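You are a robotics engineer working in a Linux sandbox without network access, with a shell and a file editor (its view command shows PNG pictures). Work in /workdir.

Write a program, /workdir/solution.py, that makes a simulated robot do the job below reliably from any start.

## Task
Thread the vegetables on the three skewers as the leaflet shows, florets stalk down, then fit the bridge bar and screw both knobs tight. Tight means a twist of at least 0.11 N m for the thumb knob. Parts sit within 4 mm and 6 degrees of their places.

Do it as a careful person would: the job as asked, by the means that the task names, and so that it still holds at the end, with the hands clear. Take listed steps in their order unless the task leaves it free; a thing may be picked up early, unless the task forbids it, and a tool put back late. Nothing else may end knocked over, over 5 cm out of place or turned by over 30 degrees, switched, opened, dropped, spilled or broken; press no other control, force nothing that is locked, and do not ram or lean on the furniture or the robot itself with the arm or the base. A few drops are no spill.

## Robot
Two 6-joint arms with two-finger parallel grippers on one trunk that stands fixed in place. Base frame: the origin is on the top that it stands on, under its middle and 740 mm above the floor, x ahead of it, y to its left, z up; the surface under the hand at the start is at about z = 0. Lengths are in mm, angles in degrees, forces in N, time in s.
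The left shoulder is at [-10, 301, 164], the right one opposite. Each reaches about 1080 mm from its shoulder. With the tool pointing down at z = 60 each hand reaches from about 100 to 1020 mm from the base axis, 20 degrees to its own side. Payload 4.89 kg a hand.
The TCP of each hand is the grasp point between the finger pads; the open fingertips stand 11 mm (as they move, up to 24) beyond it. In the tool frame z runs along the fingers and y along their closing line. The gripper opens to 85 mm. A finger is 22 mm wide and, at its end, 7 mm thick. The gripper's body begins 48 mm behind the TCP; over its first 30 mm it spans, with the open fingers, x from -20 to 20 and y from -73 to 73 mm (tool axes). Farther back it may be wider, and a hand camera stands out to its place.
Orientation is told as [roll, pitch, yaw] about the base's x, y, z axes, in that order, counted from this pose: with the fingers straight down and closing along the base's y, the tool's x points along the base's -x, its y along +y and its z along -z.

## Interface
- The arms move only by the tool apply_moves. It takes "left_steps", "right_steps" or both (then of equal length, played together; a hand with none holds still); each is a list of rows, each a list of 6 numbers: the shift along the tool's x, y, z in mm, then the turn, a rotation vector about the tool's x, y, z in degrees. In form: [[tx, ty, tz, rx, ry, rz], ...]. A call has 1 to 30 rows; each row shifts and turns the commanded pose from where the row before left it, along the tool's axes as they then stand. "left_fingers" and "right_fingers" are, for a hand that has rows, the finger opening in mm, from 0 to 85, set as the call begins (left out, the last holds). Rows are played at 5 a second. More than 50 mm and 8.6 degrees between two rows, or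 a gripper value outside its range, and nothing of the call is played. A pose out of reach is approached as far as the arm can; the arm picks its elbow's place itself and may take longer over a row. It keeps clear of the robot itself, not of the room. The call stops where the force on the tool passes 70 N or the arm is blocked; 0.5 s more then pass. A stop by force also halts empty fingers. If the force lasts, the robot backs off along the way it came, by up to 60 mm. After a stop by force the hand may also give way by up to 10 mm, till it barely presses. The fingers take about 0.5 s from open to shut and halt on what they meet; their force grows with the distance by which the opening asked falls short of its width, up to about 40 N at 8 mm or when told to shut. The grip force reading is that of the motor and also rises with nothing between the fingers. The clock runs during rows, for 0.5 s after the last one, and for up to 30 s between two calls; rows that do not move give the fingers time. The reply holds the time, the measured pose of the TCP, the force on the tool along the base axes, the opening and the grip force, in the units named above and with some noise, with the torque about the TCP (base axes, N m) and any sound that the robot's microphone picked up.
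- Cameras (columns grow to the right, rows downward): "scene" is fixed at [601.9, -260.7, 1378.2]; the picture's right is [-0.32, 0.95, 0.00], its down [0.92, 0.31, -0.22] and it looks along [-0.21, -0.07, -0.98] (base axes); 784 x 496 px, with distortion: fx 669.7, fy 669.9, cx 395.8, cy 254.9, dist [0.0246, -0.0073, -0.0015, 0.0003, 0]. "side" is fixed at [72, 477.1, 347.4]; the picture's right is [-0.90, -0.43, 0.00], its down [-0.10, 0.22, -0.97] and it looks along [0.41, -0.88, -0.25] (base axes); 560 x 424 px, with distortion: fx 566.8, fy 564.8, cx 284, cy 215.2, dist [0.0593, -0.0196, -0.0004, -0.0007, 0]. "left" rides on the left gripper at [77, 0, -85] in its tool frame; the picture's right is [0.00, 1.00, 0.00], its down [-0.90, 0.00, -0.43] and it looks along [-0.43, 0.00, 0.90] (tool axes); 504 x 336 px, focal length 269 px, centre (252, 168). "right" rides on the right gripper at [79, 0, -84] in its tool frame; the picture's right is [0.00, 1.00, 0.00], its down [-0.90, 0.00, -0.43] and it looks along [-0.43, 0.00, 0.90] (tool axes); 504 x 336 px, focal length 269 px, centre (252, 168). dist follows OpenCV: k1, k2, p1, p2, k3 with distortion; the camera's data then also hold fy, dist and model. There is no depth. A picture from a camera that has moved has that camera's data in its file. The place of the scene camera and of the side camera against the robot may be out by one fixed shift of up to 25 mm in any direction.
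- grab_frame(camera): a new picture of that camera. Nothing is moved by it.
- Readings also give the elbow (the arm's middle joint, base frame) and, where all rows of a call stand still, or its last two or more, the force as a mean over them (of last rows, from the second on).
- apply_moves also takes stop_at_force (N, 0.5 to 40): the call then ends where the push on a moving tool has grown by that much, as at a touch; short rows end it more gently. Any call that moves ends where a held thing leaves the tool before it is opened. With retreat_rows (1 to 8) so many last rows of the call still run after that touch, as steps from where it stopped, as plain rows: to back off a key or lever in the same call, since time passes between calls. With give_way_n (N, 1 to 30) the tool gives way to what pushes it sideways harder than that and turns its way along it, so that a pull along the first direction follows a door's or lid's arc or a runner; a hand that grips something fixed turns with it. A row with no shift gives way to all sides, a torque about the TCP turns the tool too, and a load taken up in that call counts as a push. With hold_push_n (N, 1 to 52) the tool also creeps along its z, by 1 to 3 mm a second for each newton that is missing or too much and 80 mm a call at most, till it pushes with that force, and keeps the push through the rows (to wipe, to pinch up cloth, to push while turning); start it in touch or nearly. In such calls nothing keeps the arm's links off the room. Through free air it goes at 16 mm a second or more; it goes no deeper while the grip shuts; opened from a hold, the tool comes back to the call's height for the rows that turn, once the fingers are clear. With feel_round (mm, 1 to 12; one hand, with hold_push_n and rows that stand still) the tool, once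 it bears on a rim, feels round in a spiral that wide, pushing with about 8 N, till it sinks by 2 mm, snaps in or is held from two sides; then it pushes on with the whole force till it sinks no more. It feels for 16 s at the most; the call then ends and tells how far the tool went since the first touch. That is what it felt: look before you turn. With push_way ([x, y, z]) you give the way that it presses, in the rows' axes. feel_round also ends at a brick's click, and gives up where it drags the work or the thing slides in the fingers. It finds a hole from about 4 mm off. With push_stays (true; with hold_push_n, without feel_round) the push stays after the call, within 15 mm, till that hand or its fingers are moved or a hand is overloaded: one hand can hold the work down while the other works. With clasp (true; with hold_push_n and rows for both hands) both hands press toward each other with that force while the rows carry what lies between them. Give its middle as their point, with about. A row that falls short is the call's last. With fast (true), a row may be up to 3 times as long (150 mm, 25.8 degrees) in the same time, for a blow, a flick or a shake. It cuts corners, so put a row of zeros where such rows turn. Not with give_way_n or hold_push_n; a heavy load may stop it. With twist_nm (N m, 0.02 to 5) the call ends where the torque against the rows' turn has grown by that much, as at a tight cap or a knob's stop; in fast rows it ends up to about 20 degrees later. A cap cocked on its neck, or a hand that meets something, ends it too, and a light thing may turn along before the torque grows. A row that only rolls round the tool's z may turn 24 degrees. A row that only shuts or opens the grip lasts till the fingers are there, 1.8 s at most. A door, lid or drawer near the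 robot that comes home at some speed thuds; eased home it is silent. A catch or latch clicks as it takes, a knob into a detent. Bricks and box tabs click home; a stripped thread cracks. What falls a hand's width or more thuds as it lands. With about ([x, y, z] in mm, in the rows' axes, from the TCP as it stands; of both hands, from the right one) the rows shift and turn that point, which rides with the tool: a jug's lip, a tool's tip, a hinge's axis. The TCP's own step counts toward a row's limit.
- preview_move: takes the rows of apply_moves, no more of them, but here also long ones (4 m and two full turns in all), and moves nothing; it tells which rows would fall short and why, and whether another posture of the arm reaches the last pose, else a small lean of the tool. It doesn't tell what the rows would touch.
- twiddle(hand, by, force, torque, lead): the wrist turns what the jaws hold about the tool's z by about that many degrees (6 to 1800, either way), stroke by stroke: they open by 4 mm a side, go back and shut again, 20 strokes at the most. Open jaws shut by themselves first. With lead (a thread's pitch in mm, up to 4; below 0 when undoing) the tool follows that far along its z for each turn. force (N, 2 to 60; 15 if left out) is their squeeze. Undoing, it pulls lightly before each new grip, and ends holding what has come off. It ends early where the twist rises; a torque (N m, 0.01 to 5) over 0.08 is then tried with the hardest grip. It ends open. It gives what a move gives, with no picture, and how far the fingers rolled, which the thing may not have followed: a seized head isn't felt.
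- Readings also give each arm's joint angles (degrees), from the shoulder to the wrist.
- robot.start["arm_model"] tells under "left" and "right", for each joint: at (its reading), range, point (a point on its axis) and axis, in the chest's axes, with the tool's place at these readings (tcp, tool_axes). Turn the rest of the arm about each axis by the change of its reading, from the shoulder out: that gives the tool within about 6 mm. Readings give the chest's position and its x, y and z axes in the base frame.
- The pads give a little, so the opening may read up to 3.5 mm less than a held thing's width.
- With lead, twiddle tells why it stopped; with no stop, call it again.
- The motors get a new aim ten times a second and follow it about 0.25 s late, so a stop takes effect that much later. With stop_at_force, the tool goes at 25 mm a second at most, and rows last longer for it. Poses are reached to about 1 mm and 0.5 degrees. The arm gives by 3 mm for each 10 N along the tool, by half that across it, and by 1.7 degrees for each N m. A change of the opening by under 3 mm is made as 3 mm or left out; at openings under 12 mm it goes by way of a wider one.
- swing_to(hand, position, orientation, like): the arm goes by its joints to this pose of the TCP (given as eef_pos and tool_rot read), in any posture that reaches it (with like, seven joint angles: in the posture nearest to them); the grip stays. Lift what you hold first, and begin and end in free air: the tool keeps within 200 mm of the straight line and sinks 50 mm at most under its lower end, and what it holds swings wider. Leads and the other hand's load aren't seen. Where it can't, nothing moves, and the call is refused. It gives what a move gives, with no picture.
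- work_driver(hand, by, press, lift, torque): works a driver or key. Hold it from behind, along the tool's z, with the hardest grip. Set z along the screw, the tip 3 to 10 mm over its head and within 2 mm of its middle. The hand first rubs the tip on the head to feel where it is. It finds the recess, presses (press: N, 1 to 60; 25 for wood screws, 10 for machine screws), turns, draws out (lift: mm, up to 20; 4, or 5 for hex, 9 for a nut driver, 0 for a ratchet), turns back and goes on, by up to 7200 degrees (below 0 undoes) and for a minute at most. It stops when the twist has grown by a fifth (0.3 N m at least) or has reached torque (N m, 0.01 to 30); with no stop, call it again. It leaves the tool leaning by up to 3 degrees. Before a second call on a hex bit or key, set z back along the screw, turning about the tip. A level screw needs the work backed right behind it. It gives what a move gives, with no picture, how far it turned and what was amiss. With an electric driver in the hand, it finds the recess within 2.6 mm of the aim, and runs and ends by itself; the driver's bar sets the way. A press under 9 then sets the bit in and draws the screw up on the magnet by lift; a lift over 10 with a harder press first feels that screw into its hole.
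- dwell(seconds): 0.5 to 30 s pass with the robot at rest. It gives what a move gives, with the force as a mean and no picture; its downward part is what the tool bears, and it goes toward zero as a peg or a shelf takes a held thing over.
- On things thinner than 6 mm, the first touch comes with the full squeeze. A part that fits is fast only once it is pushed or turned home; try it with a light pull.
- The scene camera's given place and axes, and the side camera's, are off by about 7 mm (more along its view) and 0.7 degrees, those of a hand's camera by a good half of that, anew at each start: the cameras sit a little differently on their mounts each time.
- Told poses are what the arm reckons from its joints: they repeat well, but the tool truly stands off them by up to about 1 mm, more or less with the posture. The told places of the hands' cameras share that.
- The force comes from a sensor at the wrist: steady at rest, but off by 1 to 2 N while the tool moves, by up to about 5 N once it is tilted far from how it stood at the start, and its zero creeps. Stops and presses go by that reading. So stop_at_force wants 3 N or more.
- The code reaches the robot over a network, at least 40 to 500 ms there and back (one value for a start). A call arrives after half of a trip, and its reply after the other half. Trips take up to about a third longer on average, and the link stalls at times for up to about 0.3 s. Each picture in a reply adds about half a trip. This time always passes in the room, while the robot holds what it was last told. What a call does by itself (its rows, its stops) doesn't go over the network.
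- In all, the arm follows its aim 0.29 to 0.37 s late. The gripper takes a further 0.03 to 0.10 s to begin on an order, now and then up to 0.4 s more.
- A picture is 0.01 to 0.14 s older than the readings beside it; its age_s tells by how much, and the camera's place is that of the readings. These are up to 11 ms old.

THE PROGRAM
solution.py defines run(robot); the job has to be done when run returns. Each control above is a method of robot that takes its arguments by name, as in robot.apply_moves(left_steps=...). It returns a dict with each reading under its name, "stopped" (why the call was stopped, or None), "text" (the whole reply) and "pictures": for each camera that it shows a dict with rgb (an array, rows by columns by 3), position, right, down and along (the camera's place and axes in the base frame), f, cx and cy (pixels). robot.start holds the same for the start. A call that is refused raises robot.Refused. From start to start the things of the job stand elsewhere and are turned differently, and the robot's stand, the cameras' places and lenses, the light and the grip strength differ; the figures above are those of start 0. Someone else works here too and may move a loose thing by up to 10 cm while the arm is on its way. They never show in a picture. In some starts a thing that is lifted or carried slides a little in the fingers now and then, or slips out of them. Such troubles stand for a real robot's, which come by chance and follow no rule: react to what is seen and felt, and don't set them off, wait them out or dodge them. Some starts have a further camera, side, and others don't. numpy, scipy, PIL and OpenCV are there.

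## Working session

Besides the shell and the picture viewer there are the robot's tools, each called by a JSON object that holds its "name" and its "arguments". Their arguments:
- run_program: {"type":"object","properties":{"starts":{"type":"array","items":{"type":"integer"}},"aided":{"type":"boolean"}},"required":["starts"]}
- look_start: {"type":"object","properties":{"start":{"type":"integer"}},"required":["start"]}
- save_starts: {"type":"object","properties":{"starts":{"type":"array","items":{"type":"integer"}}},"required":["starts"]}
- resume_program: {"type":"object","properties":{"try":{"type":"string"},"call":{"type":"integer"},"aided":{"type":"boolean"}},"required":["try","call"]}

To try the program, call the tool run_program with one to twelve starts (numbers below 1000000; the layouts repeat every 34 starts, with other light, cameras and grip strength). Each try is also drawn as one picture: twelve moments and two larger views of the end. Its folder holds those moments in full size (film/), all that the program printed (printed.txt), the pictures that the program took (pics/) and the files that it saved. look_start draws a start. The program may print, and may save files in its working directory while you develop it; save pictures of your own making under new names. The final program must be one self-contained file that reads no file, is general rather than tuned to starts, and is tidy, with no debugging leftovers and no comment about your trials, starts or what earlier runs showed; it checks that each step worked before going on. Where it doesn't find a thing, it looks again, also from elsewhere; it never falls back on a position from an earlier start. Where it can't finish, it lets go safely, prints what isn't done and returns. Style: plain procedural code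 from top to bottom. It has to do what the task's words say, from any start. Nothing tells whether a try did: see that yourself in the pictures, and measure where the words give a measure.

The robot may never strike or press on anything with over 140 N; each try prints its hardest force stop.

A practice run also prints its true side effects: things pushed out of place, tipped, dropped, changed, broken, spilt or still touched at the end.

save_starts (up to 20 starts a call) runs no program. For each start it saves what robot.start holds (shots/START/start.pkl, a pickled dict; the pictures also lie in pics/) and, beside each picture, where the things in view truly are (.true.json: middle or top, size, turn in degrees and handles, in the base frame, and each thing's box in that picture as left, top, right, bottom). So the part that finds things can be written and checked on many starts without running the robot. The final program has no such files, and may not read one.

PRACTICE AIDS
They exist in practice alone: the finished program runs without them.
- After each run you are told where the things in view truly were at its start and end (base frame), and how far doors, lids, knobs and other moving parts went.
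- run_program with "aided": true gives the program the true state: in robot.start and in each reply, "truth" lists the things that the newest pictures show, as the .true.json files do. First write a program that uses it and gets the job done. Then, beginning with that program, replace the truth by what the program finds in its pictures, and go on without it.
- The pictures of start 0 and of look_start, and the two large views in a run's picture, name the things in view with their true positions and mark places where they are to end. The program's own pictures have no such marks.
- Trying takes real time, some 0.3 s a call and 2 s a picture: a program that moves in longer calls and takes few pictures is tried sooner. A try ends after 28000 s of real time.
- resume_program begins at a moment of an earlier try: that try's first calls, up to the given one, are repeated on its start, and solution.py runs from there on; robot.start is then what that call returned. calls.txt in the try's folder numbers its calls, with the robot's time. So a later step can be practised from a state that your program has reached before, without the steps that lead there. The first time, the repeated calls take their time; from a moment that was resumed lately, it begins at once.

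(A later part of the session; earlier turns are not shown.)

```bash
cd /workdir && cat src/f_find.py src/g_survey.py
```

```text
# ---------------------------------------------------------------- finding things on the table

MAP_STEP = 3.0
MAP_X, MAP_Y = np.arange(-40.0, 790.0, MAP_STEP), np.arange(-1080.0, 520.0, MAP_STEP)
MAP = np.stack(np.broadcast_arrays(MAP_X[:, None], MAP_Y, 0.0), -1)
LEAFLET_LIMIT = 495.0


def map_cells(points):
    cells = np.round((points[..., :2] - MAP[0, 0, :2]) / MAP_STEP).astype(int)
    return tuple(np.moveaxis(np.clip(cells, 0, np.array(MAP.shape[:2]) - 1), -1, 0))


def seen_as(views, points, material):
    """For each point, whether some view shows this material right behind it."""
    return np.max([sample(view["maps"][material] * view["free"], project(view, points)) for view in views], axis=0) > 0.6


def measure_room(cell):
    """Takes the walls to stand where the wood ends, and leaflets where the far strip of the table is hidden."""
    wood = ndimage.binary_opening(seen_as(cell["survey"], MAP, "wood"), np.ones((3, 3)))
    rows, columns = MAP_Y[wood[MAP_X > 60].sum(0) > 12], MAP_X[wood.sum(1) > 12]
    cell["side_wall"] = min(cell["arm_extent"], rows.min(initial=0.0) - 6)
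    cell["far_wall"] = max(LEAFLET_LIMIT + 200, columns.max(initial=0.0) + 6)
    hidden = ndimage.label((wood[(MAP_X > 630) & (MAP_X < 680)].sum(0) < 3) & (MAP_Y > cell["side_wall"]))[0]
    fronts = np.max(wood * np.where(MAP_X < 630, MAP_X, 0)[:, None], axis=0)
    cell["leaflets"] = [(max(LEAFLET_LIMIT, np.percentile(fronts[run][8:-8], 85) - 2), MAP_Y[run][0] - 3, MAP_Y[run][-1] + 3)
                        for run, in ndimage.find_objects(hidden) if len(MAP_Y[run]) > 30]


def clear_of_furniture(cell, view):
    """The pixels that neither the robot, a leaflet nor a threaded part hides."""
    mask = view["free"].copy()
    for front, low, high in cell["leaflets"]:
        blot_out(mask, view, [(front + back, y, z) for y in np.linspace(low, high, 12)
                              for back, z in ((0, 0), (45, 90), (90, 180), (135, 265), (230, 0))])
    for shoulder in cell["shoulder"].values():
        blot_out(mask, view, rings((79, 0), (79, 22)) + shoulder * [1, 1, 0])
    for index, stack in enumerate(cell["stacks"]):
        if stack:
            blot_out(mask, view, rings((23, COLLAR_TOP), (23, stack_top(cell, index))) + skewer_foot(cell["stand"], index))
    if cell["bar_on"]:
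        blot_out(mask, view, carry(cell["stand"], rings((3, 100), (3, 132), half=(82, 12))))
    return mask


def top_view(cell, views, z=15.0):
    """The views laid out as one map from above: each material's share, and how well each spot was seen."""
    points, total, maps = MAP + z * UP, np.zeros(MAP.shape[:2]), {}
    for view in views:
        sight = view["eye"][:3, 3] - points
        steep, pixels = unit(sight)[..., 2], project(view, points)
        weight = sample(clear_of_furniture(cell, view), pixels) * ramp(steep, 0.55, 1.0) ** 2 * (sight @ view["eye"][:3, 2] < -30)
        total += weight
        for name in ("wood", "white", "tray", "metal", "corn", "courgette", "peel", "flesh", "pepper", "floret", "knob"):
            maps[name] = maps.get(name, 0) + weight * sample(view["maps"][name], pixels)
    on_table = (MAP[..., 1] > cell["side_wall"] + 8) & (MAP[..., 0] < cell["far_wall"] - 8) & (total > 0.01)
    return dict({name: (share * on_table / (total + 1e-6)).astype(np.float32) for name, share in maps.items()}, seen=total)


def mean_round(image, outer, inner=0.0):
    steps = np.arange(-20, 21) * MAP_STEP
    off = np.hypot(steps[:, None], steps)
    ring = (off <= outer) & (off >= inner)
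    return cv2.filter2D(image, -1, ring / ring.sum())


def peaks(score, least, apart):
    """The map's cells with the highest scores, best first."""
    cells = np.argwhere((score == ndimage.maximum_filter(score, 5)) & (score > least))
    kept = []
    for spot in sorted(map(tuple, cells), key=lambda spot: -score[spot])[:200]:
        if all(np.linalg.norm(MAP[spot] - MAP[other]) > apart for other in kept):
            kept.append(spot)
    return kept


def best_box(image, inner, outer):
    """For each cell, how well a box of these half sizes stands out from its surround, and its best heading."""
    steps = np.arange(-42, 43) * MAP_STEP
    headings, scores = np.arange(-180, 0, 5), []
    for angle in np.radians(headings):
        x = abs(steps[:, None] * np.cos(angle) + steps * np.sin(angle))
        y = abs(steps * np.cos(angle) - steps[:, None] * np.sin(angle))
        box = (x < inner[0]) & (y < inner[1])
        surround = (x < outer[0]) & (y < outer[1]) & ((x > inner[0] + 6) | (y > inner[1] + 6))
        scores.append(cv2.filter2D(image, -1, box / box.sum() - surround / surround.sum()))
    return np.max(scores, axis=0), headings[np.argmax(scores, axis=0)]


def candidates(chart, kind):
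    """Rough poses of what looks like this kind in the map, with their scores, best first."""
    if kind == "stand":
        score, angle = best_box(chart["tray"], (100, 46), (116, 62))
    elif kind == "bar":
        score, angle = best_box(chart["metal"], (79, 8), (92, 22))
    else:
        radius, angle = WIDTH[kind] / 2, np.zeros(MAP.shape[:2])
        score = mean_round(chart[kind], radius - 2) - mean_round(chart[kind], radius + 14, radius + 8)
        if kind == "corn":
            score *= 1.4
        elif kind != "pepper":
            score -= 2 * mean_round(chart["corn"], 22)
    z = HEIGHT.get(kind, 0.0) / 2
    return [(make_pose(MAP[spot] + z * UP, turn(angle[spot] * UP)), score[spot]) for spot in peaks(score, 0.25, 30)]


def note_parts(cell, chart, kinds):
    """Brings the list of loose parts up to date with what the map shows."""
    for kind in kinds:
        found = candidates(chart, kind)[:8]
        known = [part for part in cell["parts"] if part["kind"] == kind]
        cell["parts"] = [part for part in cell["parts"] if part["kind"] != kind]
        for part in known:
            in_sight = ndimage.minimum_filter(chart["seen"], 17)[map_cells(part["pose"][:3, 3])] > 0.15
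            if not in_sight or any(distance(part["pose"], pose) < 25 for pose, _ in found):
                cell["parts"].append(part)
        for pose, score in found:
            if all(distance(part["pose"], pose) >= 25 for part in known):
                cell["parts"].append({"kind": kind, "pose": pose, "score": score, "hands failed": []})


def measure_stand(cell, views):
    """Finds the stand by its tray's outline, where it was or else anywhere in the views. Returns whether it did."""
    views = [dict(view, free=clear_of_furniture(cell, view)) for view in views]
    for guess in ("as before", "anew"):
        roughs = [cell["stand"]] if guess == "as before" else [pose for pose, _ in candidates(top_view(cell, views), "stand")[:1]]
        for rough in roughs:
            if rough is not None:
                pose, scores = fit_shape("stand", rough, views, [20, 20, 0.01, 0.01, 0.01, 10], (20, 12, 6, 3, 3))
                if scores["all"] > 0.68:
                    cell["stand"] = make_pose(pose[:3, 3] * [1, 1, 0], turn((heading(pose) % 180 - 180) * UP))
                    return True
    return False


def lying_ways(kind):
    """The turns in which a part of this kind may lie, the usual ones first."""
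    spins = (0, 30, 60) if kind == "pepper" else (0,)
    yield [turn(spin * UP) for spin in spins]
    leans = {"floret": (25, 56, 90, 125), "bar": ()}.get(kind, (25, 55, 90))
    yield ([turn(way * UP) @ turn([lean, 0, 0]) @ turn(spin * UP) for lean in leans for way in range(0, 360, 45) for spin in spins[:2]]
           + [turn([180, 0, 0])] * (kind == "floret"))


def measure_part(kind, rough, views):
    """A loose part's pose from close views, with its score."""
    best, best_score = rough, 0.0
    for ways in lying_ways(kind):
        for way in ways:
            pose = make_pose(rough[:3, 3], rough[:3, :3] @ way)
            pose, scores = fit_shape(kind, pose, views, [15, 15, 8, 15, 15, 25], (14, 10, 6, 4, 3))
            score = (2 * scores["all"] + scores.get("hole", scores["all"])) / 3
            if score > best_score:
                best, best_score = pose, score
        if best_score > 0.68:
            break
    return settle(kind, best, views), best_score


def settle(kind, pose, views):
    """Refines a loose part's pose; one that lies nearly flat on the table or a board is taken to do so exactly."""
    if kind not in ("floret", "knob") and pose[2, 2] < 0:
        pose = pose @ make_pose([0, 0, 0], turn([180, 0, 0]))
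    pose, scores = fit_shape(kind, pose, views, [5, 5, 5, 8, 8, 8], (4, 3, 3))
    foot = pose[2, 3] - HEIGHT[kind] / 2
    level = min((0.0, BOARD_TOP), key=lambda z: abs(z - foot))
    if tilt(pose) < (20 if kind == "bar" else 14) and abs(level - foot) < 4:
        flat = make_pose(pose[:3, 3] + (level - foot) * UP, turn(heading(pose) * UP))
        flat, flat_scores = fit_shape(kind, flat, views, [5, 5, 0.05, 0.05, 0.05, 8], (4, 3, 3))
        if flat_scores["all"] > scores["all"] - (0.2 if tilt(pose) < 8 and kind != "bar" else 0.05):
            return flat
    return pose


# ---------------------------------------------------------------- looking round

def begin(robot):
    start = robot.start
    cell = {"robot": robot, "reading": start, "stand": None, "stacks": [[], [], []], "bar_on": False, "tight": [], "parts": [],
            "hand": None, "hold": None, "calibrated": set(), "camera_error": {hand: np.eye(4) for hand in SIDE},
            "aim_error": {hand: np.zeros(2) for hand in SIDE},
            "shoulder": {hand: np.add(start["arm_model"][hand]["point"][0], start["chest position"]) for hand in SIDE},
            "gains": {hand: colour_gains([start["pictures"][hand]["rgb"]]) for hand in SIDE}}
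    cell["mount"] = {hand: np.linalg.inv(pose_of(cell, hand)) @ camera_pose(start["pictures"][hand]) for hand in SIDE}
    cell["survey"] = [make_view(cell, hand, start["pictures"][hand]) for hand in SIDE]
    links = arm_links(cell, "right", joints_of(cell, "right"))[1]
    cell["arm_extent"] = min(min(end[0, 1], other_end[0, 1]) - radius for end, other_end, radius in links)
    measure_room(cell)
    return cell


def take_over(cell, hand):
    """Gives this hand the table, with the other arm out of its way."""
    if not (park(cell, OTHER[hand]) or park(cell, hand) and park(cell, OTHER[hand])):
        return False
    cell["hand"] = hand
    return True


def scan(cell, hand, targets, away, slant=10.0):
    views = []
    for target in targets:
        view = look_at(cell, hand, np.array(target, float), away, slant=slant)
        if view is not None:
            views.append(view)
    return views


def learn_camera(cell, hand):
    """Looks at the stand with the hand turned several ways, to learn its camera's place and colours."""
    views = []
    for roll, pitch, yaw, z in ((0, -10, 0, 250), (0, -5, -55, 230), (22, 0, -20, 210), (0, 20, 0, 200), (-22, 0, 20, 210), (0, -5, 55, 230)):
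        place = cell["stand"][:3, 3] + [-pitch - 20, -2 * roll, z]
        if travel(cell, hand, make_pose(place, tool_axes(roll, pitch, 0) @ turn(yaw * UP)), 85):
            views.append(look(cell, hand))
    own = views + [view for view in cell["survey"] if view["hand"] == hand]
    cell["gains"][hand] = colour_gains([view["raw"] for view in own])
    return calibrate(cell, hand, own) and measure_stand(cell, views)


def use_hand(cell, hand):
    return take_over(cell, hand) and (hand in cell["calibrated"] or learn_camera(cell, hand))


def survey(cell, again=0):
    """Looks over the table from the left to the wall, each time again from other places, and notes all that it shows."""
    views, y = [], 250.0 - 70 * (again % 3)
    columns = [(470, 200), (560, 330, 140), (400, 130, 600)][again % 3]
    while True:
        hand = "left" if y > -470 and (y > -250 or cell["side_wall"] > -700) else "right"
        if take_over(cell, hand):
            row = scan(cell, hand, [(x, y, 0) for x in columns], 330 if again else 400, 20 if again else 10)
            views, cell["survey"], columns = views + row, cell["survey"] + row, columns[::-1]
            measure_room(cell)
        if y < cell["side_wall"] + 130:
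            break
        y = max(y - 240, cell["side_wall"] + 100)
    stands = [pose for pose, score in candidates(top_view(cell, views), "stand")[:1] if score > 0.45] if views else []
    if not stands:
        return False
    if cell["stand"] is None or distance(cell["stand"], stands[0]) > 20:
        cell["stand"] = stands[0]
    if not use_hand(cell, "left" if cell["stand"][1, 3] > -330 else "right"):
        return False
    measure_room(cell)
    cell["chart"] = top_view(cell, views)
    note_parts(cell, cell["chart"], HEIGHT)
    return True


def look_round(cell, kind, place):
    """Looks from two sides for a part that was moved or dropped near this place."""
    views = []
    for away in (340, 300):
        view = look_at(cell, cell["hand"], place * [1, 1, 0], away, views, slant=18)
        views += [view] if view else []
    if views:
        measure_stand(cell, views)
        note_parts(cell, top_view(cell, views), [kind])
```

```bash
cd /workdir && cat src/h_grasp.py
```

```text
# ---------------------------------------------------------------- taking a part

SQUEEZE = {"corn": 3.0, "courgette": 4.2, "pepper": 4.3, "floret": 4.0, "knob": 8.5, "bar": 8.0}
FIRM_GRIP = 9.5
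GRIP_DEPTH = {"corn": 8.5, "courgette": 7.5, "pepper": 3.5, "floret": 10.0, "knob": 5.5, "bar": 2.5}
MOST_LEAN = 55.0
LIFT = 70.0


def plain_grip(kind, askew=0.0):
    """A part's pose in the tool frame when it is taken as usual."""
    return make_pose([0, 0, fingertip(WIDTH[kind]) - GRIP_DEPTH[kind]], turn([0, -askew, 0]) @ TOOL_DOWN)


def width_along(kind, pose, line):
    return np.ptp(corners_of(kind, pose) @ line)


def closing_lines(kind, pose):
    """The directions, square to the part's hole and nearly level, along which the fingers can close on it, with their costs."""
    angles = np.array([90, 270]) if kind == "bar" else np.arange(0, 360, 15)
    costs = 1.5 * (angles % 90 != 0) + 1.5 * (angles % 45 != 0) if kind == "pepper" else 0.0 * angles
    if kind not in ("pepper", "bar"):
        angles = angles + np.degrees(np.arctan2(-pose[2, 0], pose[2, 1]))
    lines = turn(angles[:, None] * UP)[:, :, 0] @ pose[:3, :3].T
    return [(line, cost + 8 * abs(line[2])) for line, cost in zip(lines, costs) if abs(line[2]) < 0.45]


def finger_points(opening, width):
    return np.array([(x, side * (opening / 2 + out), fingertip(width) - back) for side in (-1, 1) for x in (-11.5, 0, 11.5)
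                     for out, back in ((0, 0), (8.5, 0), (14, 12), (22, 34))])


def open_to_view(views, points):
    """For each point, whether some view shows bare table, board or tray behind it, with the point above that."""
    z = points[..., 2]
    return ((seen_as(views, points, "wood") & (z > 1.5)) | (seen_as(views, points, "white") & (z > BOARD_TOP + 1.5))
            | (seen_as(views, points, "tray") & (z > TRAY_FLOOR + 1.5)) | (z > 46))


def grasp_choices(kind, pose):
    """Tool poses that would take the part, with their way of approach, the part's width, its lean in the hand, and their costs."""
    choices = []
    for line, line_cost in closing_lines(kind, pose):
        up, width = unit(UP - line[2] * line), width_along(kind, pose, line)
        along_hole = np.degrees(np.arctan2(np.cross(up, pose[:3, 2]) @ line, up @ pose[:3, 2]))
        leans = [0, 10, -10, 20, -20, 30, -30, 42, -42, MOST_LEAN, -MOST_LEAN] + [along_hole] * int(2 < abs(along_hole) < 60)
        for lean in leans:
            z = -turn(lean * line) @ up
            axes = np.c_[np.cross(line, z), line, z]
            askew = (lean - along_hole + 180) % 360 - 180
            slides = (0, 22, -22) if kind == "bar" else (0,)
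            for slide, short in itertools.product(slides, (0, 1.5, 3, 5, 7.5, 10)):
                aside = -np.sign(axes[2, 0]) * min(abs(lean) / 8, 5.5)
                place = pose[:3, 3] + (slide * pose[:3, 0] if kind == "bar" else 2.0 * (kind == "floret") * pose[:3, 2])
                depth = GRIP_DEPTH[kind] - short
                if depth > -2.5 * min(abs(lean) / 20, 1):
                    tool = make_pose(place - axes @ [aside, 0, fingertip(width) - depth], axes)
                    cost = line_cost + 0.04 * abs(lean) + 0.08 * abs(askew) + 0.5 * short + 0.1 * abs(slide)
                    choices.append((tool, up, round(width), askew, cost))
    return [np.array(column) for column in zip(*choices)]


def over_clutter(cell, poses, balls, below):
    """For each tool pose, whether one of these balls comes lower than that over something other than bare table or board."""
    points = carry(poses, balls[:, :3])
    bare = ndimage.minimum_filter(cell["chart"]["wood"] + cell["chart"]["white"], 7) > 0.6
    for part in cell["parts"]:
        bare &= np.linalg.norm(MAP[..., :2] - part["pose"][:2, 3], axis=-1) > 30
    return np.any((points[..., 2] - balls[:, 3] < below) & ~bare[map_cells(points)], axis=-1)


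def plan_grasps(cell, hand, kind, pose, index, views=()):
    """The best ways to take the part, as (cost, tool pose, way of approach, opening)."""
    choices = grasp_choices(kind, pose)
    if not choices:
        return []
    tools, ups, widths, askews, costs = choices
    steps = np.round(askews / 5) * 5
    for step in set(steps):
        costs[steps == step] += 0 if plan_threading(cell, hand, kind, plain_grip(kind, step), index) else 8
    plans = []
    for width, extra in itertools.product(set(widths), (15.0, 9.0)):
        opening, points = width + extra, carry(tools, finger_points(width + extra, width))
        total = costs + (15 - extra) / 4 + 4 * over_clutter(cell, tools, hand_balls(opening)[12:], 30)
        if views:
            total += 2.5 * np.sum(~open_to_view(views, points), axis=1)
        good = np.flatnonzero((widths == width) & (points[..., 2].min(1) > 1.5) & (total < 60))
        for height in (0.0, LIFT, LIFT / 2):
            if len(good):
                room = feasible(cell, hand, shifted(tools[good], height * ups[good]), opening, floor=-15.0)
                total[good] += 0.04 * np.maximum(8 - room, 0) + 0.5 * np.maximum(-room, 0)
                good = good[room > -5]
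        plans += [(total[k], tools[k], ups[k], opening) for k in good]
    if not plans:
        return []
    way = np.linalg.norm((solve_joints(cell, hand, [plan[1] for plan in plans])[0] - joints_of(cell, hand)) * JOINT_SWEEP, axis=1)
    return [plans[k] for k in np.argsort([plan[0] for plan in plans] + way / 400)]


def plan_drag(cell, hand, part):
    """Ways to draw a part to where the fingers get round it, as (cost, tool pose on its top, shift), best first."""
    kind, place = part["kind"], part["pose"][:3, 3]
    shifts = np.array([turn(way * UP)[0] * far for way in range(0, 360, 30) for far in (45, 80)])
    bare = cell["chart"]["wood" if place[2] < HEIGHT[kind] / 2 + 5 or tilt(part["pose"]) > 5 else "white"] > 0.6
    bare |= np.linalg.norm(MAP[..., :2] - place[:2], axis=-1) < 36
    track = place + np.linspace(0, 1, 8)[:, None, None, None] * shifts[:, None] + rings((WIDTH[kind] / 2 + 2, 0))
    blocked = np.mean(~bare[map_cells(track)], axis=(0, 2))
    grips = np.array([tool_axes(0, lean, way) for way in range(0, 360, 30) for lean in (0, 20, -20, 40, -40)])
    tools = make_pose((place + shifts)[:, None] - 18 * grips[:, :, 2], grips)
    ways = sum(np.sum(feasible(as_if_parked(cell, OTHER[arm]), arm, tools, 55.0, floor=-15.0) > 0, axis=1) for arm in SIDE)
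    worth = np.log(ways + 0.1) - 40 * blocked - np.linalg.norm(shifts, axis=1) / 100
    axes = np.array([tool_axes(roll, pitch, way) for way in range(0, 360, 15) for roll in range(-50, 51, 25) for pitch in range(-40, 41, 20)])
    tips = np.array([(x, y, fingertip(0.0)) for x in (-11, 0, 11) for y in (-7, 0, 7)]) @ axes.transpose(0, 2, 1)
    low = tips[..., 2:] < tips[..., 2:].min(1, keepdims=True) + 1
    top = np.r_[place[:2], corners_of(kind, part["pose"])[:, 2].max()]
    tools = make_pose(top - np.sum(tips * low, 1) / low.sum(1), axes)
    room = np.min([feasible(cell, hand, shifted(tools, by * UP), 0.0) for by in (30, -5)], axis=0)
    tools, room, plans = tools[room > -4], room[room > -4], []
    for k in np.argsort(-worth)[:4 if len(tools) else 0]:
        left = np.min([room] + [feasible(cell, hand, shifted(tools, by), 0.0) for by in (shifts[k] / 2, shifts[k], shifts[k] + 30 * UP)], axis=0)
        costs = 4 * (worth.max() - worth[k]) + 8 * (1 + tools[:, 2, 2]) + np.maximum(12 - left, 0)
        plans += [(cost, tool, shifts[k]) for cost, tool in zip(costs[left > -4], tools[left > -4])]
    return sorted(plans, key=lambda plan: plan[0])


def choose_hand(cell, part, index):
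    costs = {}
    for hand in SIDE:
        alone = as_if_parked(cell, OTHER[hand])
        plans = plan_grasps(alone, hand, part["kind"], part["pose"], index)
        costs[hand] = plans[0][0] if plans else 40 + min((plan[0] for plan in plan_drag(alone, hand, part)), default=100)
        costs[hand] += 3 * (hand != cell["hand"]) + 5 * part["hands failed"].count(hand)
    return min(costs, key=costs.get)


def examine(cell, hand, part):
    """Looks at the part closely from two sides and measures its pose. Returns the views, or None if it isn't there."""
    kind, views = part["kind"], []
    for _ in range(2):
        view = look_at(cell, hand, part["pose"][:3, 3], 220 if kind == "bar" else 185, views)
        views += [view] if view else []
    if not views:
        return None
    near = [pose for pose, _ in candidates(top_view(cell, views), kind) if distance(pose, part["pose"]) < 25]
    pose, score = measure_part(kind, near[0], views) if near else (None, 0)
    if score < 0.56:
        return None
    part["pose"] = pose
    return views


def drag(cell, hand, part):
    """Draws a part out of a corner with the shut fingertips resting lightly on it."""
    for _, tool, shift in plan_drag(cell, hand, part)[:20:4]:
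        if travel(cell, hand, shifted(tool, 30 * UP), 0.0, onward=np.array([tool, shifted(tool, shift)])):
            if move_straight(cell, hand, shifted(tool, -6 * UP), 3, stop_at_force=3):
                touching = pose_of(cell, hand)
                move_straight(cell, hand, shifted(touching, shift), 4, hold_push_n=4, push_way=list(-touching[2, :3]))
                part["pose"] = shifted(part["pose"], shift)
            lift(cell, hand, 32 * UP)
            return


def holds(cell):
    """Whether the part that was taken is still between the fingers."""
    hold = cell["hold"]
    return (hold is not None and cell["reading"][hold["hand"] + "_grip_force"] > 2.5
            and opening_of(cell, hold["hand"]) > hold["width"] - 8)


def close_on(cell, hand, kind, width):
    """Closes the fingers just enough to hold the part without bruising it. Returns whether they found it as wide as it looked."""
    opening = width - SQUEEZE[kind]
    while opening > min(width, WIDTH[kind]) - SQUEEZE[kind] - 7:
        play(cell, hand, [STILL] * 5, opening)
        force = cell["reading"][hand + "_grip_force"]
        if force > FIRM_GRIP:
            return abs(opening_of(cell, hand) - width) < 5
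        if force > 2.5:
            set_fingers(cell, hand, opening_of(cell, hand) + 3)
        opening -= 1.5 if force > 2.5 else 3.0
    return False


def held_edges(kind, grip, view):
    """Where the upper and lower edges of a part that was just taken show in the hand's camera."""
    edges = []
    for points, outward, material, role in contours(kind, view["tool"] @ grip, view):
        pixels = project(view, points)
        offset, plain = nearest_edges(view, pixels, outward, material, role, 4)
        keep = (plain > 0.5) & (abs(outward[:, 1]) > 0.6)
        if keep.any():
            edges.append(((pixels + offset[:, None] * outward)[keep], outward[keep], material, role))
    return edges


def slide_seen(cell, view):
    """By how many pixels the held part has slid or swung in the fingers since it was taken."""
    found = [nearest_edges(view, *edge, 12) for edge in cell["hold"]["edges"]]
    offset, plain = np.hstack(found + [np.zeros((2, 0))])
    return np.percentile(np.where(plain > 0.3, abs(offset), 12), 40) if len(offset) >= 8 else 0.0


def take(cell, hand, part, index, views):
    """Picks the part up. Returns whether the fingers closed on it."""
    kind, plans = part["kind"], plan_grasps(cell, hand, part["kind"], part["pose"], index, views)
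    if not plans or part["hands failed"].count(hand) == 2:
        drag(cell, hand, part)
        return False
    for _, tool, up, opening in plans[:40:5]:
        if travel(cell, hand, shifted(tool, LIFT * up), opening, onward=tool[None]):
            break
    else:
        return False
    view = look(cell, hand)
    if fit_shape(kind, part["pose"], [view], [1, 1, 1, 1, 1, 1], (4, 3))[1]["all"] < 0.35:
        return False
    before, part["pose"] = part["pose"], settle(kind, part["pose"], views + [view])
    tool, width = shifted(tool, part["pose"][:3, 3] - before[:3, 3]), width_along(kind, part["pose"], tool[:3, 1])
    stopped = move_straight(cell, hand, shifted(tool, 6 * up), 6, stop_at_force=6) or move_straight(cell, hand, tool, 3, stop_at_force=6)
    if (not stopped or np.linalg.norm(pose_of(cell, hand)[:3, 3] - tool[:3, 3]) < 2.5) and close_on(cell, hand, kind, width):
        grip = np.linalg.inv(pose_of(cell, hand)) @ part["pose"]
        upright = turn(np.degrees(np.cross(grip[:3, 2], unit(grip[:3, 2] * [1, 0, 1]))))
        grip = make_pose(grip[:3, 3] * [1, 0, 1], upright @ grip[:3, :3])
        cell["hold"] = {"hand": hand, "kind": kind, "width": width, "grip": grip, "slid": False,
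                        "edges": held_edges(kind, grip, look(cell, hand))}
        cell["parts"] = [other for other in cell["parts"] if other is not part]
    else:
        set_fingers(cell, hand, opening)
    lift(cell, hand, LIFT * up)
    return cell["hold"] is not None


def put_down(cell):
    """Sets the held part down on bare table near the stand, as nearly upright as the hand can lean, and lets it go."""
    hand, kind, grip, width = [cell["hold"][name] for name in ("hand", "kind", "grip", "width")]
    askew = np.degrees(np.arctan2(-grip[0, 2], -grip[2, 2]))
    axes = turn(np.arange(0, 360, 20)[:, None] * UP) @ TOOL_DOWN @ turn([0, -np.clip(askew, -MOST_LEAN, MOST_LEAN), 0])
    bare = cell["chart"]["wood"] > 0.8
    for part in cell["parts"]:
        bare &= np.linalg.norm(MAP[..., :2] - part["pose"][:2, 3], axis=-1) > (85 if part["kind"] == "bar" else 25)
    bare &= (stand_distance(cell, MAP + 20 * UP) > 25) & (room_distance(cell, MAP) > 50) & (MAP[..., 0] > 180)
    room = np.minimum(ndimage.distance_transform_edt(bare) * MAP_STEP, 95 if kind == "bar" else 50)
    score = room - 0.08 * np.linalg.norm(MAP - cell["stand"][:3, 3], axis=-1) + 100 * (room > 30)
    load, opening = load_balls(kind, grip), width + 12
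    for spot in peaks(score, 60, 40)[:25]:
        tools = make_pose(MAP[spot] - axes @ grip[:3, 3], axes)
        lowest = np.minimum(corners_of(kind, tools @ grip)[..., 2].min(1), carry(tools, finger_points(opening, width))[..., 2].min(1) - 1)
        tools = shifted(tools, -lowest[:, None] * UP)
        left = np.minimum(feasible(cell, hand, tools, opening, floor=-15.0), feasible(cell, hand, shifted(tools, LIFT * UP), opening, load))
        left -= 50 * over_clutter(cell, tools, np.vstack([hand_balls(opening), load]), 30)
        order = np.argsort(np.linalg.norm((solve_joints(cell, hand, tools)[0] - joints_of(cell, hand)) * JOINT_SWEEP, axis=1))
        for tool in [tools[k] for k in order if left[k] > 3][:2]:
            if holds(cell) and travel(cell, hand, shifted(tool, LIFT * UP), load=load, onward=tool[None]):
                move_straight(cell, hand, shifted(tool, -1.5 * UP), 5, stop_at_force=4)
                set_fingers(cell, hand, opening)
                lift(cell, hand, LIFT * UP)
                return
```

```bash
cd /workdir && cat src/i_thread.py src/j_job.py w/z_dev.py w/x_prev.py w/x_hard.py w/x_torque.py
```

```text
# ---------------------------------------------------------------- threading

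THREAD_PITCH = 1.0
TIGHT = 0.16
PROBES = [(0.0, 0.0)] + [(radius * np.cos(angle), radius * np.sin(angle)) for radius, count in ((1.5, 6), (2.9, 12))
                         for angle in np.arange(count) * 2 * np.pi / count]


def on_skewer(cell, index, z, spin=0.0):
    """A part's pose on a skewer, with its middle at this height and turned by so much against the stand."""
    return make_pose(skewer_foot(cell["stand"], index) + z * UP, cell["stand"][:3, :3] @ turn(spin * UP))


def seat_height(cell, kind, index):
    """The height of the part's middle when it is home."""
    return stack_top(cell, index) + HEIGHT["bar"] * (kind == "knob") + HEIGHT[kind] / 2


def plan_threading(cell, hand, kind, grip, index):
    """The ways to bring the held part down a skewer, as (its turn against the stand, its lowest height), best first."""
    askew = np.degrees(np.arccos(np.clip(-grip[2, 2], -1, 1)))
    if askew > {"knob": 4.0, "bar": 31.0}.get(kind, MOST_LEAN + 3):
        return []
    spins = np.arange(0, 360, {"bar": 180, "pepper": 90}.get(kind, 15))
    above = SKEWER_TOP + HEIGHT[kind] / 2
    palm = (np.linalg.inv(grip) @ [0, 0, PALM + 5, 1])[2] / max(grip[2, 2] ** 2, 0.3)
    lowest = max(seat_height(cell, kind, index), SKEWER_TOP - palm) + np.array([0, 12, 25]) * (kind != "knob")
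    heights = np.r_[np.minimum(lowest, above), above, above + 35]
    tools = np.array([[on_skewer(cell, index, z, spin) for z in heights] for spin in spins]) @ np.linalg.inv(grip)
    room = feasible(dict(cell, bar_on=False), hand, tools, WIDTH[kind] + 10, spare=index)
    plans = [(3 * abs(np.sin(np.radians(spin))) + 2 * level + 0.2 * max(8 - left[level:].min(), 0)
              + abs(solve_joints(cell, hand, tool[3])[0][0, 5]) / 120, spin, heights[level])
             for spin, left, tool in zip(spins, room, tools) for level in range(3) if left[level:].min() > -1]
    return [plan[1:] for plan in sorted(plans)]


def sight_skewer(cell, index, spin):
    """Measures the stand from above the skewer, checks the held part's seat in the fingers, and holds the part ready."""
    hold = cell["hold"]
    hand, kind, load = hold["hand"], hold["kind"], load_balls(hold["kind"], hold["grip"])
    for _ in range(3):
        before = cell["stand"]
        ready = on_skewer(cell, index, SKEWER_TOP + HEIGHT[kind] / 2 + 30, spin) @ np.linalg.inv(hold["grip"])
        across = unit(ready[:3, 1] * [1, 1, 0])
        upright = make_pose(ready[:3, 3] + 20 * np.cross(across, -UP), np.c_[np.cross(across, -UP), across, -UP])
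        if not any(holds(cell) and travel(cell, hand, pose, load=load) for pose in (upright, ready)) or not holds(cell):
            return False
        view = look(cell, hand)
        hold["slid"] = slide_seen(cell, view) > 3.5
        if hold["slid"]:
            return False
        blot_out(view["free"], view, corners_of(kind, view["tool"] @ hold["grip"]))
        if not measure_stand(cell, [view]):
            view = look_at(cell, hand, before[:3, 3], 380, slant=10, fingers=None, load=load)
            if view is None or not measure_stand(cell, [view]):
                return False
        if distance(before, cell["stand"]) < 15 and abs(heading(before) - heading(cell["stand"])) < 10:
            near = distance(pose_of(cell, hand), ready) < 25 and np.trace(pose_of(cell, hand)[:3, :3].T @ ready[:3, :3]) > 2.95
            return near or travel(cell, hand, ready, load=load)
    return False


def peck(cell, hand, aim):
    """Comes down gently on the skewer's tip at this tool pose, and goes on a little way where the hole takes the tip."""
    stopped = move_straight(cell, hand, shifted(aim, 4 * UP), 6, stop_at_force=5)
    if not stopped and distance(pose_of(cell, hand), aim) > 0.35:
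        stopped = move_straight(cell, hand, shifted(aim, 3 * UP), 6, stop_at_force=5)
    if not stopped:
        move_straight(cell, hand, shifted(aim, -9 * UP), 1.5, stop_at_force=4)


def slide_down(cell, hand, z, force):
    tool = pose_of(cell, hand)
    move_straight(cell, hand, shifted(tool, (z - tool[2, 3]) * UP), 3.5, stop_at_force=force, give_way_n=3)


def enter(cell, index, spin, lowest, probes):
    """Feels for the skewer's tip round its measured place and guides the held part down. Returns whether it is on."""
    hold = cell["hold"]
    hand, kind = hold["hand"], hold["kind"]
    touching, deepest = on_skewer(cell, index, np.array([[SKEWER_TOP + HEIGHT[kind] / 2], [lowest]]), spin) @ np.linalg.inv(hold["grip"])
    ways = unit(touching[:3, :2].T * [1, 1, 0])
    if move_straight(cell, hand, shifted(touching, 14 * UP), 12, stop_at_force=8):
        return False
    for probe in probes:
        peck(cell, hand, shifted(touching, (cell["aim_error"][hand] + probe) @ ways))
        tool = pose_of(cell, hand)
        if holds(cell) and touching[2, 3] - tool[2, 3] > 4.5:
            if kind != "knob":
                slide_down(cell, hand, touching[2, 3] - 14, 6)
            hold["slid"] = slide_seen(cell, look(cell, hand)) > 5
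        depth = touching[2, 3] - pose_of(cell, hand)[2, 3]
        if holds(cell) and not hold["slid"] and depth > (4.5 if kind == "knob" else 11):
            found = np.clip(ways @ (tool - touching)[:3, 3], -3, 3)
            cell["aim_error"][hand] += 0.3 * (found - cell["aim_error"][hand])
            if kind != "knob":
                slide_down(cell, hand, deepest[2, 3], 8)
            return True
        lift(cell, hand, (max(depth, 0) + 4) * UP)
        if depth < -1:
            hold["grip"] = np.linalg.inv(tool) @ shifted(tool @ hold["grip"], depth * UP)
        if depth < -1 or hold["slid"] or not holds(cell):
            break
    return False


def let_go(cell, hand):
    """Opens the fingers a little and draws them up, clear of the skewers."""
    set_fingers(cell, hand, opening_of(cell, hand) + 10)
    lift(cell, hand, (SKEWER_TOP + 62 - pose_of(cell, hand)[2, 3]) * UP, 15)


def turn_knob(cell, hand):
    """Screws the knob between the fingers down. Returns whether the twist rose to that of a tight knob."""
    for _ in range(5):
        try:
            cell["reading"] = cell["robot"].twiddle(hand=hand, by=720, lead=THREAD_PITCH, torque=TIGHT)
        except cell["robot"].Refused:
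            return False
        if cell["reading"]["stopped"]:
            return "torque asked" in cell["reading"]["stopped"]
    return False


def try_knob(cell, index):
    """Takes hold of a knob on its skewer and tightens it as need be. Returns whether it is tight."""
    grip, z = plain_grip("knob"), seat_height(cell, "knob", index)
    for hand in (cell["hand"], OTHER[cell["hand"]]):
        for spin, _ in plan_threading(as_if_parked(cell, OTHER[hand]), hand, "knob", grip, index)[:9:3]:
            above = on_skewer(cell, index, z + 50, spin) @ np.linalg.inv(grip)
            if use_hand(cell, hand) and travel(cell, hand, above, 45) and measure_stand(cell, [look(cell, hand)]):
                tool = on_skewer(cell, index, z + 0.5, spin) @ np.linalg.inv(grip)
                blocked = move_straight(cell, hand, shifted(tool, 30 * UP)) or move_straight(cell, hand, tool, 4, stop_at_force=5)
                tight = not blocked and turn_knob(cell, hand)
                let_go(cell, hand)
                if tight:
                    return True
    return False


def seen_on_skewer(cell, kind, index, view):
    """Whether the view shows a part of this kind at its place on the skewer, by its colour and its edges."""
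    seat = on_skewer(cell, index, seat_height(cell, kind, index))
    fits = [fit_shape(kind, seat @ make_pose([0, 0, 0], way), [view], [0.5, 0.5, 1.5, 1, 1, 10], (6, 4, 3, 3))
            for way in next(lying_ways(kind))]
    pose, scores = max(fits, key=lambda fit: fit[1]["all"])
    radius = {"corn": 18.0, "bar": 8.0, "knob": 8.0}.get(kind, 12.0)
    pixels = project(view, carry(pose, rings((radius, min(HEIGHT[kind] / 2, 11)))))
    colour = sample(view["maps"]["metal" if kind == "bar" else kind] * view["free"], pixels).mean()
    return min(colour, scores["all"]) > 0.3


def thread(cell, index):
    """Puts the held part on a skewer and lets go of it there. Returns whether it did."""
    hold = cell["hold"]
    hand, kind = hold["hand"], hold["kind"]
    for probes in (PROBES[:7], PROBES[:7], PROBES):
        for spin, lowest in plan_threading(cell, hand, kind, hold["grip"], index)[:9:3]:
            if not hold["slid"] and sight_skewer(cell, index, spin):
                break
        else:
            return False
        if enter(cell, index, spin, lowest, probes):
            if kind == "knob":
                turn_knob(cell, hand)
            let_go(cell, hand)
            return True
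        lift(cell, hand, 25 * UP)
    return False


# ---------------------------------------------------------------- the job

def next_part(cell, kind, searches):
    """The likeliest and nearest loose part of this kind that has not been tried too often."""
    parts = [part for part in cell["parts"] if part["kind"] == kind and len(part["hands failed"]) <= searches + 3 * part.get("sure", 0)]
    return min(parts, default=None, key=lambda part: 200 * len(part["hands failed"]) - 400 * part["score"] + distance(part["pose"], cell["stand"]))


def fetch(cell, part, index):
    """Gets the part into the hand that suits it best. Returns whether it did."""
    for _ in range(2):
        hand = choose_hand(cell, part, index)
        views = examine(cell, hand, part) if use_hand(cell, hand) else None
        part["sure"] = views is not None
        if views is None or tilt(part["pose"]) < 5 and part["kind"] != "pepper" or choose_hand(cell, part, index) == hand:
            break
    if views and take(cell, hand, part, index, views):
        return True
    part["hands failed"].append(hand)
    look_round(cell, part["kind"], part["pose"][:3, 3])
    return False


def shows_threaded(cell, kind, index, felt):
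    """Looks whether a part sits on the skewer: one view must show it where it was felt to go on, else two."""
    hand, view = cell["hand"], look(cell, cell["hand"])
    first = seen_on_skewer(cell, kind, index, view)
    if first and felt:
        return True
    top = skewer_foot(cell["stand"], index) + stack_top(cell, index) * UP
    other = look_at(cell, hand, top, 240, [view], slant=18)
    if other is None or not measure_stand(cell, [view, other]):
        return felt
    return (any if felt else all)(seen_on_skewer(cell, kind, index, each) for each in (view, other))


def fit_part(cell, kind, index):
    """Gets one part of this kind onto the skewer. Returns whether it is there."""
    searches = 0
    for _ in range(25):
        part = next_part(cell, kind, searches)
        if part is None:
            searches += 1
            if searches > 3:
                return False
            survey(cell, searches)
        elif fetch(cell, part, index):
            hand = cell["hand"]
            threaded = holds(cell) and thread(cell, index)
            if holds(cell):
                put_down(cell)
            if holds(cell):
                return False
            place, cell["hold"] = pose_of(cell, hand)[:3, 3], None
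            over_skewer = np.linalg.norm(place[:2] - skewer_foot(cell["stand"], index)[:2]) < 45
            if (threaded or over_skewer) and shows_threaded(cell, kind, index, threaded):
                return True
            look_round(cell, kind, place)
    return False


def do_job(cell):
    """Goes through the leaflet's steps, and stops at the first that fails."""
    if not any(survey(cell, again) for again in range(3)):
        return
    for layer in LAYERS:
        for index, kind in enumerate(layer):
            if not fit_part(cell, kind, index):
                return
            cell["stacks"][index].append(kind)
    cell["bar_on"] = fit_part(cell, "bar", 1)
    if cell["bar_on"]:
        fitted = [index for index in (0, 2) if fit_part(cell, "knob", index)]
        cell["tight"] = [index for index in fitted if try_knob(cell, index)]


def stand_back(cell):
    """Sets down what a hand may still hold, and takes the hand away."""
    hand = cell["hand"]
    if holds(cell):
        tool = pose_of(cell, hand)
        move_straight(cell, hand, shifted(tool, -tool[2, 3] * UP), 5, stop_at_force=4)
        let_go(cell, hand)
    if hand:
        park(cell, hand)


def run(robot):
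    cell = begin(robot)
    do_job(cell)
    stand_back(cell)
    undone = [f"{kind} in layer {number + 1} of the {SKEWERS[index]} skewer" for number, layer in enumerate(LAYERS)
              for index, kind in enumerate(layer) if len(cell["stacks"][index]) <= number]
    undone += ["bridge bar"] * (not cell["bar_on"]) + [f"{SKEWERS[index]} knob" for index in (0, 2) if index not in cell["tight"]]
    print("Not done: " + ", ".join(undone) if undone else "Done: all threaded, the bar is on and both knobs are tight.")


# ======== DEV LOGGING (not part of the final program)
import pickle,time,functools
np.set_printoptions(precision=1,suppress=True,linewidth=200)
T0=time.time();LOG=dict(views=[],truth=None,notes=[]);STACK=[];CELL=[None];TRUTH=[None]
KIND={'corn':'corn','pepp':'pepper','cour':'courgette','core':'floret','thum':'knob','brid':'bar','roas':'stand'}
def _near(kind,p):
    c=[t for t in TRUTH[0] or [] if KIND.get(t['name'][:4])==kind]
    if not c: return ''
    t=min(c,key=lambda t:np.linalg.norm(np.array(t['centre'])-p));e=np.array(p)-t['centre']
    return ' err %s true tilt %s yaw %s'%(e,t['tilt'],t['yaw'])
def _say(*a): print('%4d %4d'%(CELL[0]['reading']['t'],time.time()-T0),' '*len(STACK),*a,flush=True)
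def look(cell,hand):
    r=cell['robot'].grab_frame(camera=hand);TRUTH[0]=r.get('truth')
    v=make_view(cell,hand,r['pictures'][hand])
    LOG['views'].append(dict({a:b for a,b in v.items() if a in('hand','raw','told','f','middle','tool','opening','arms')},tag='/'.join(STACK),all=r.get('truth'),t=cell['reading']['t'],
        stacks=[list(s) for s in cell['stacks']],stand=cell['stand'],hold=dict(cell['hold']) if cell['hold'] else None,job=LOG.get('job')))
    v['n']=len(LOG['views'])-1
    return v
def _wrap(name,after=None,before=None):
    f=globals()[name]
    def g(*a,**k):
        if before: before(*a,**k)
        STACK.append(name)
        try: r=f(*a,**k)
        finally: STACK.pop()
        if after:
            s=after(r,*a,**k)
            if s: _say(name,s)
        return r
    globals()[name]=g
def _p(P): return '%s tilt %.1f yaw %.1f'%(P[:3,3],tilt(P),heading(P))
def _g(G): return '%s askew %.1f'%(G[:3,3],np.degrees(np.arctan2(-G[0,2],-G[2,2])))
def _rd(cell,h): r=cell['reading'];return 'w %s %sN F %s'%(r[h+'_gripper_width'],r[h+'_grip_force'],r[h+'_wrist_force'])
_wrap('survey',lambda r,cell,*a:'%s wall %s leaflets %s parts %s'%(r,cell['side_wall'],np.array(cell['leaflets']).round().tolist(),{k:sum(p['kind']==k for p in cell['parts']) for k in HEIGHT}))
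_wrap('learn_camera',lambda r,cell,h:'%s %s %s %s'%(h,r,cell['camera_error'][h][:3,3],turn_between(np.eye(3),cell['camera_error'][h][:3,:3]).round(2).tolist()))
_wrap('measure_stand',lambda r,cell,v:('%s'%_p(cell['stand'])+_near('stand',cell['stand'][:3,3]+62*UP) if r else 'FAILED')+' v%s'%v[-1].get('n'))
_wrap('measure_part',lambda r,kind,rough,v:'%s %s score %.2f v%s'%(kind,_p(r[0]),r[1],[x.get('n') for x in v])+_near(kind,r[0][:3,3]))
_wrap('fit_part',lambda r,cell,kind,i:'' if r else 'FAILED',lambda cell,kind,i:(LOG.update(job=(kind,i)),_say('=== %s on %d'%(kind,i))))
_wrap('take',lambda r,cell,h,part,i,v:'%s %s %s'%(h,'ok '+_g(cell['hold']['grip']) if r else 'FAILED %s'%_p(part['pose']),_rd(cell,h)))
_wrap('examine',lambda r,cell,h,part:'' if r else 'NOT THERE %s'%part['pose'][:3,3])
_wrap('drag',lambda r,cell,h,part:'%s to %s'%(h,part['pose'][:3,3]))
_wrap('slide_seen',lambda r,cell,v:'%.1f of %d v%s'%(r,sum(len(e[0]) for e in cell['hold']['edges']),v['n'])+_near(cell['hold']['kind'],(v['tool']@cell['hold']['grip'])[:3,3]))
_wrap('enter',lambda r,cell,i,spin,lo,pr:'%s spin %s aim %s %s'%(r,spin,cell['aim_error'][cell['hand']],' '.join(LOG.pop('pecks',[]))))
_wrap('seen_on_skewer',lambda r,cell,kind,i,v:'%s v%s'%(r,v.get('n'))+_near(kind,on_skewer(cell,i,seat_height(cell,kind,i))[:3,3]))
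_wrap('put_down',lambda r,cell:'%s'%pose_of(cell,cell['hand'])[:3,3])
_wrap('look_round',lambda r,cell,kind,p:'%s'%[(q['pose'][:2,3].round().tolist(),round(float(q['score']),2),len(q['hands failed'])) for q in cell['parts'] if q['kind']==kind])
_wrap('sight_skewer',lambda r,*a:'' if r else 'FAILED');_wrap('turn_knob',lambda r,*a:'%s'%r);_wrap('try_knob',lambda r,*a:'%s'%r);_wrap('shows_threaded');_wrap('peck');_wrap('slide_down')
_play=play
def play(cell,hand,rows,fingers=None,**o):
    if STACK and STACK[-1]=='peck': d0=((pose_of(cell,hand)@cell['hold']['grip'])[:3,3]-skewer_foot(cell['stand'],LOG['job'][1]))@cell['stand'][:3,:3]
    r=_play(cell,hand,rows,fingers,**o)
    if STACK and STACK[-1]=='peck' and o.get('stop_at_force')==4:
        P=pose_of(cell,hand)@cell['hold']['grip'];i=LOG['job'][1];d=(P[:3,3]-skewer_foot(cell['stand'],i))@cell['stand'][:3,:3]
        LOG.setdefault('pecks',[]).append('(%.1f,%.1f)%.1f'%(d[0],d[1],SKEWER_TOP+HEIGHT[cell['hold']['kind']]/2-d[2]))
    elif STACK and STACK[-1]=='slide_down':
        if r: _say('down to',(pose_of(cell,hand)@cell['hold']['grip'])[:3,3],_rd(cell,hand),(r or '')[:60])
    elif r: _say('STOP',STACK[-1:],pose_of(cell,hand)[:3,3],_rd(cell,hand),r[:140])
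    x=[(a,b) for a,b in cell['reading'].items() if not a.startswith(('left','right','chest','stopped')) and a not in('text','truth','pictures','t','head pan, tilt')]
    if x: _say('EXTRA',STACK[-1:],x)
    return r
_begin=begin
def begin(robot):
    cell=CELL[0]=_begin(robot);LOG['truth']=robot.start.get('truth')
    for v in cell['survey']: LOG['views'].append(dict({a:b for a,b in v.items() if a in('hand','raw','told','f','middle','tool','opening','arms')},tag='start'))
    for name in('twiddle',):
        def f(_f=getattr(robot,name),**k):
            r=_f(**k);h=k['hand'];_say('twiddle',k['by'],r[h+'_eef_pos'],r[h+'_tool_rot'],r[h+'_gripper_width'],r[h+'_torque'],r['stopped'],[(a,b) for a,b in r.items() if not a.startswith(('left','right','chest','stopped')) and a not in('text','truth','pictures','t')]);return r
        try: setattr(robot,name,f)
        except Exception as e: print(e)
    return cell
_run=run
def run(robot):
    t0=time.time()
    try: _run(robot)
    finally:
        c=CELL[0];LOG['cell']={k:c[k] for k in c if k not in('robot','survey','chart')};LOG['cell']['reading']={k:v for k,v in c['reading'].items() if k not in('pictures',)}
        pickle.dump(LOG,open('views.pkl','wb'));print('real %d s cpu %d s'%(time.time()-t0,time.process_time()))
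        


def do_job(cell):
    if not survey(cell,0): return
    R=[];rng=np.random.default_rng(1)
    for hand in ('right','left'):
        take_over(cell,hand)
        look_at(cell,hand,np.array([250.,-330,0]),250)
        spots=[('floret',143,-500),('knob',217,-592),('knob',255,-426),('knob',231,-488),('pepper',147,-608),('corn',170,-330),('corn',120,-280),('courgette',200,-420),('corn',60,-580),('corn',100,-200),('corn',80,0)]
        if hand=='left': spots=spots[:2]+[('corn',130,300),('corn',200,330),('corn',60,250),('corn',120,-280)]
        for kind,x,y in spots:
            P=make_pose([x,y,HEIGHT[kind]/2]);plans=plan_grasps(cell,hand,kind,P,0);n=0;k0=len(R)
            pick=sorted(set(list(range(0,min(len(plans),20),5))+list(rng.integers(0,max(len(plans),1),10)))) if plans else []
            for k in pick:
                cost,tool,up,op=plans[k];goal=shifted(tool,LIFT*up)
                j,ok=solve_joints(cell,hand,goal);path=find_path(cell,hand,j[0],85.)
                if path is None: continue
                poses=np.concatenate([path_poses(cell,hand,path),tool[None]])
                keep=np.unique(np.linspace(0,len(poses)-1,min(len(poses),30)).round().astype(int))
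                try: txt=cell['robot'].preview_move(**{hand+'_steps':rows_along(pose_of(cell,hand),poses[keep])})['text']
                except Exception as e: txt='REFUSED '+str(e)
                R.append(dict(hand=hand,kind=kind,P=P,k=k,cost=cost,poses=poses[keep],txt=txt,op=op,reading={a:b for a,b in cell['reading'].items() if a!='pictures'}))
            print(hand,kind,x,y,len(plans),''.join('x' if 'fall short' in r['txt'] else '.' for r in R[k0:]))
    pickle.dump(R,open('prev.pkl','wb'))


def do_job(cell):
    if not survey(cell,0): return
    T=[t for t in LOG['truth'] if KIND.get(t['name'][:4]) in('corn','pepper','courgette','floret')]
    seen={}
    for v in LOG['views']:
        for t in v.get('all') or []:
            if KIND.get(t['name'][:4]) in('corn','pepper','courgette','floret'): seen[tuple(t['centre'])]=t
    for t in T: seen[tuple(t['centre'])]=t
    hard=[t for t in seen.values() if t['tilt']>5 or t['centre'][0]>530 and t['centre'][1]<cell['stand'][1,3]-150]
    print([(t['name'],t['centre'],t['tilt']) for t in hard])
    global next_part
    for i,t in enumerate(hard[:3]):
        kind=KIND[t['name'][:4]];target=np.array(t['centre'],float)
        others=[p for p in cell['parts'] if p['kind']==kind and np.linalg.norm(p['pose'][:2,3]-target[:2])>30]
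        print('candidates',[(p['pose'][:2,3],round(p['score'],2)) for p in cell['parts'] if p['kind']==kind])
        def next_part(cell,kind,searches):
            ps=[p for p in cell['parts'] if p['kind']==kind and len(p['hands failed'])<4 and all(distance(p['pose'],o['pose'])>25 for o in others)]
            if not ps: raise SystemExit('lost')
            return max(ps,key=lambda p:p['score'])
        try:
            if fit_part(cell,kind,i): cell['stacks'][i].append(kind)
        except SystemExit as e: print(e)


_stand_back=stand_back
def stand_back(cell):
    if len(cell['tight'])==2:
        hand=cell['hand'];index=2;grip=plain_grip('knob');z=seat_height(cell,'knob',index)
        spin=plan_threading(cell,hand,'knob',grip,index)[0][0]
        tool=on_skewer(cell,index,z+.5,spin)@np.linalg.inv(grip)
        set_fingers(cell,hand,45);move_straight(cell,hand,shifted(tool,30*UP));move_straight(cell,hand,tool,4,stop_at_force=5)
        play(cell,hand,[STILL]*5,18)
        for sign,n in((1,10),(-1,12)):
          o=[]
          for k in range(n):
            play(cell,hand,[[0,0,0,0,0,2*sign]]+[STILL]*2);r=cell['reading'];o.append((r[hand+'_tool_rot'][2],r[hand+'_torque'][2]))
            if abs(o[-1][1])>.4: break
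          print('TORQUE',o);look(cell,hand);print([(t['name'][:5],t['centre'],t['yaw']) for t in TRUTH[0] or [] if t['name'][:4] in('thum','roas')])
        let_go(cell,hand)
    _stand_back(cell)
```

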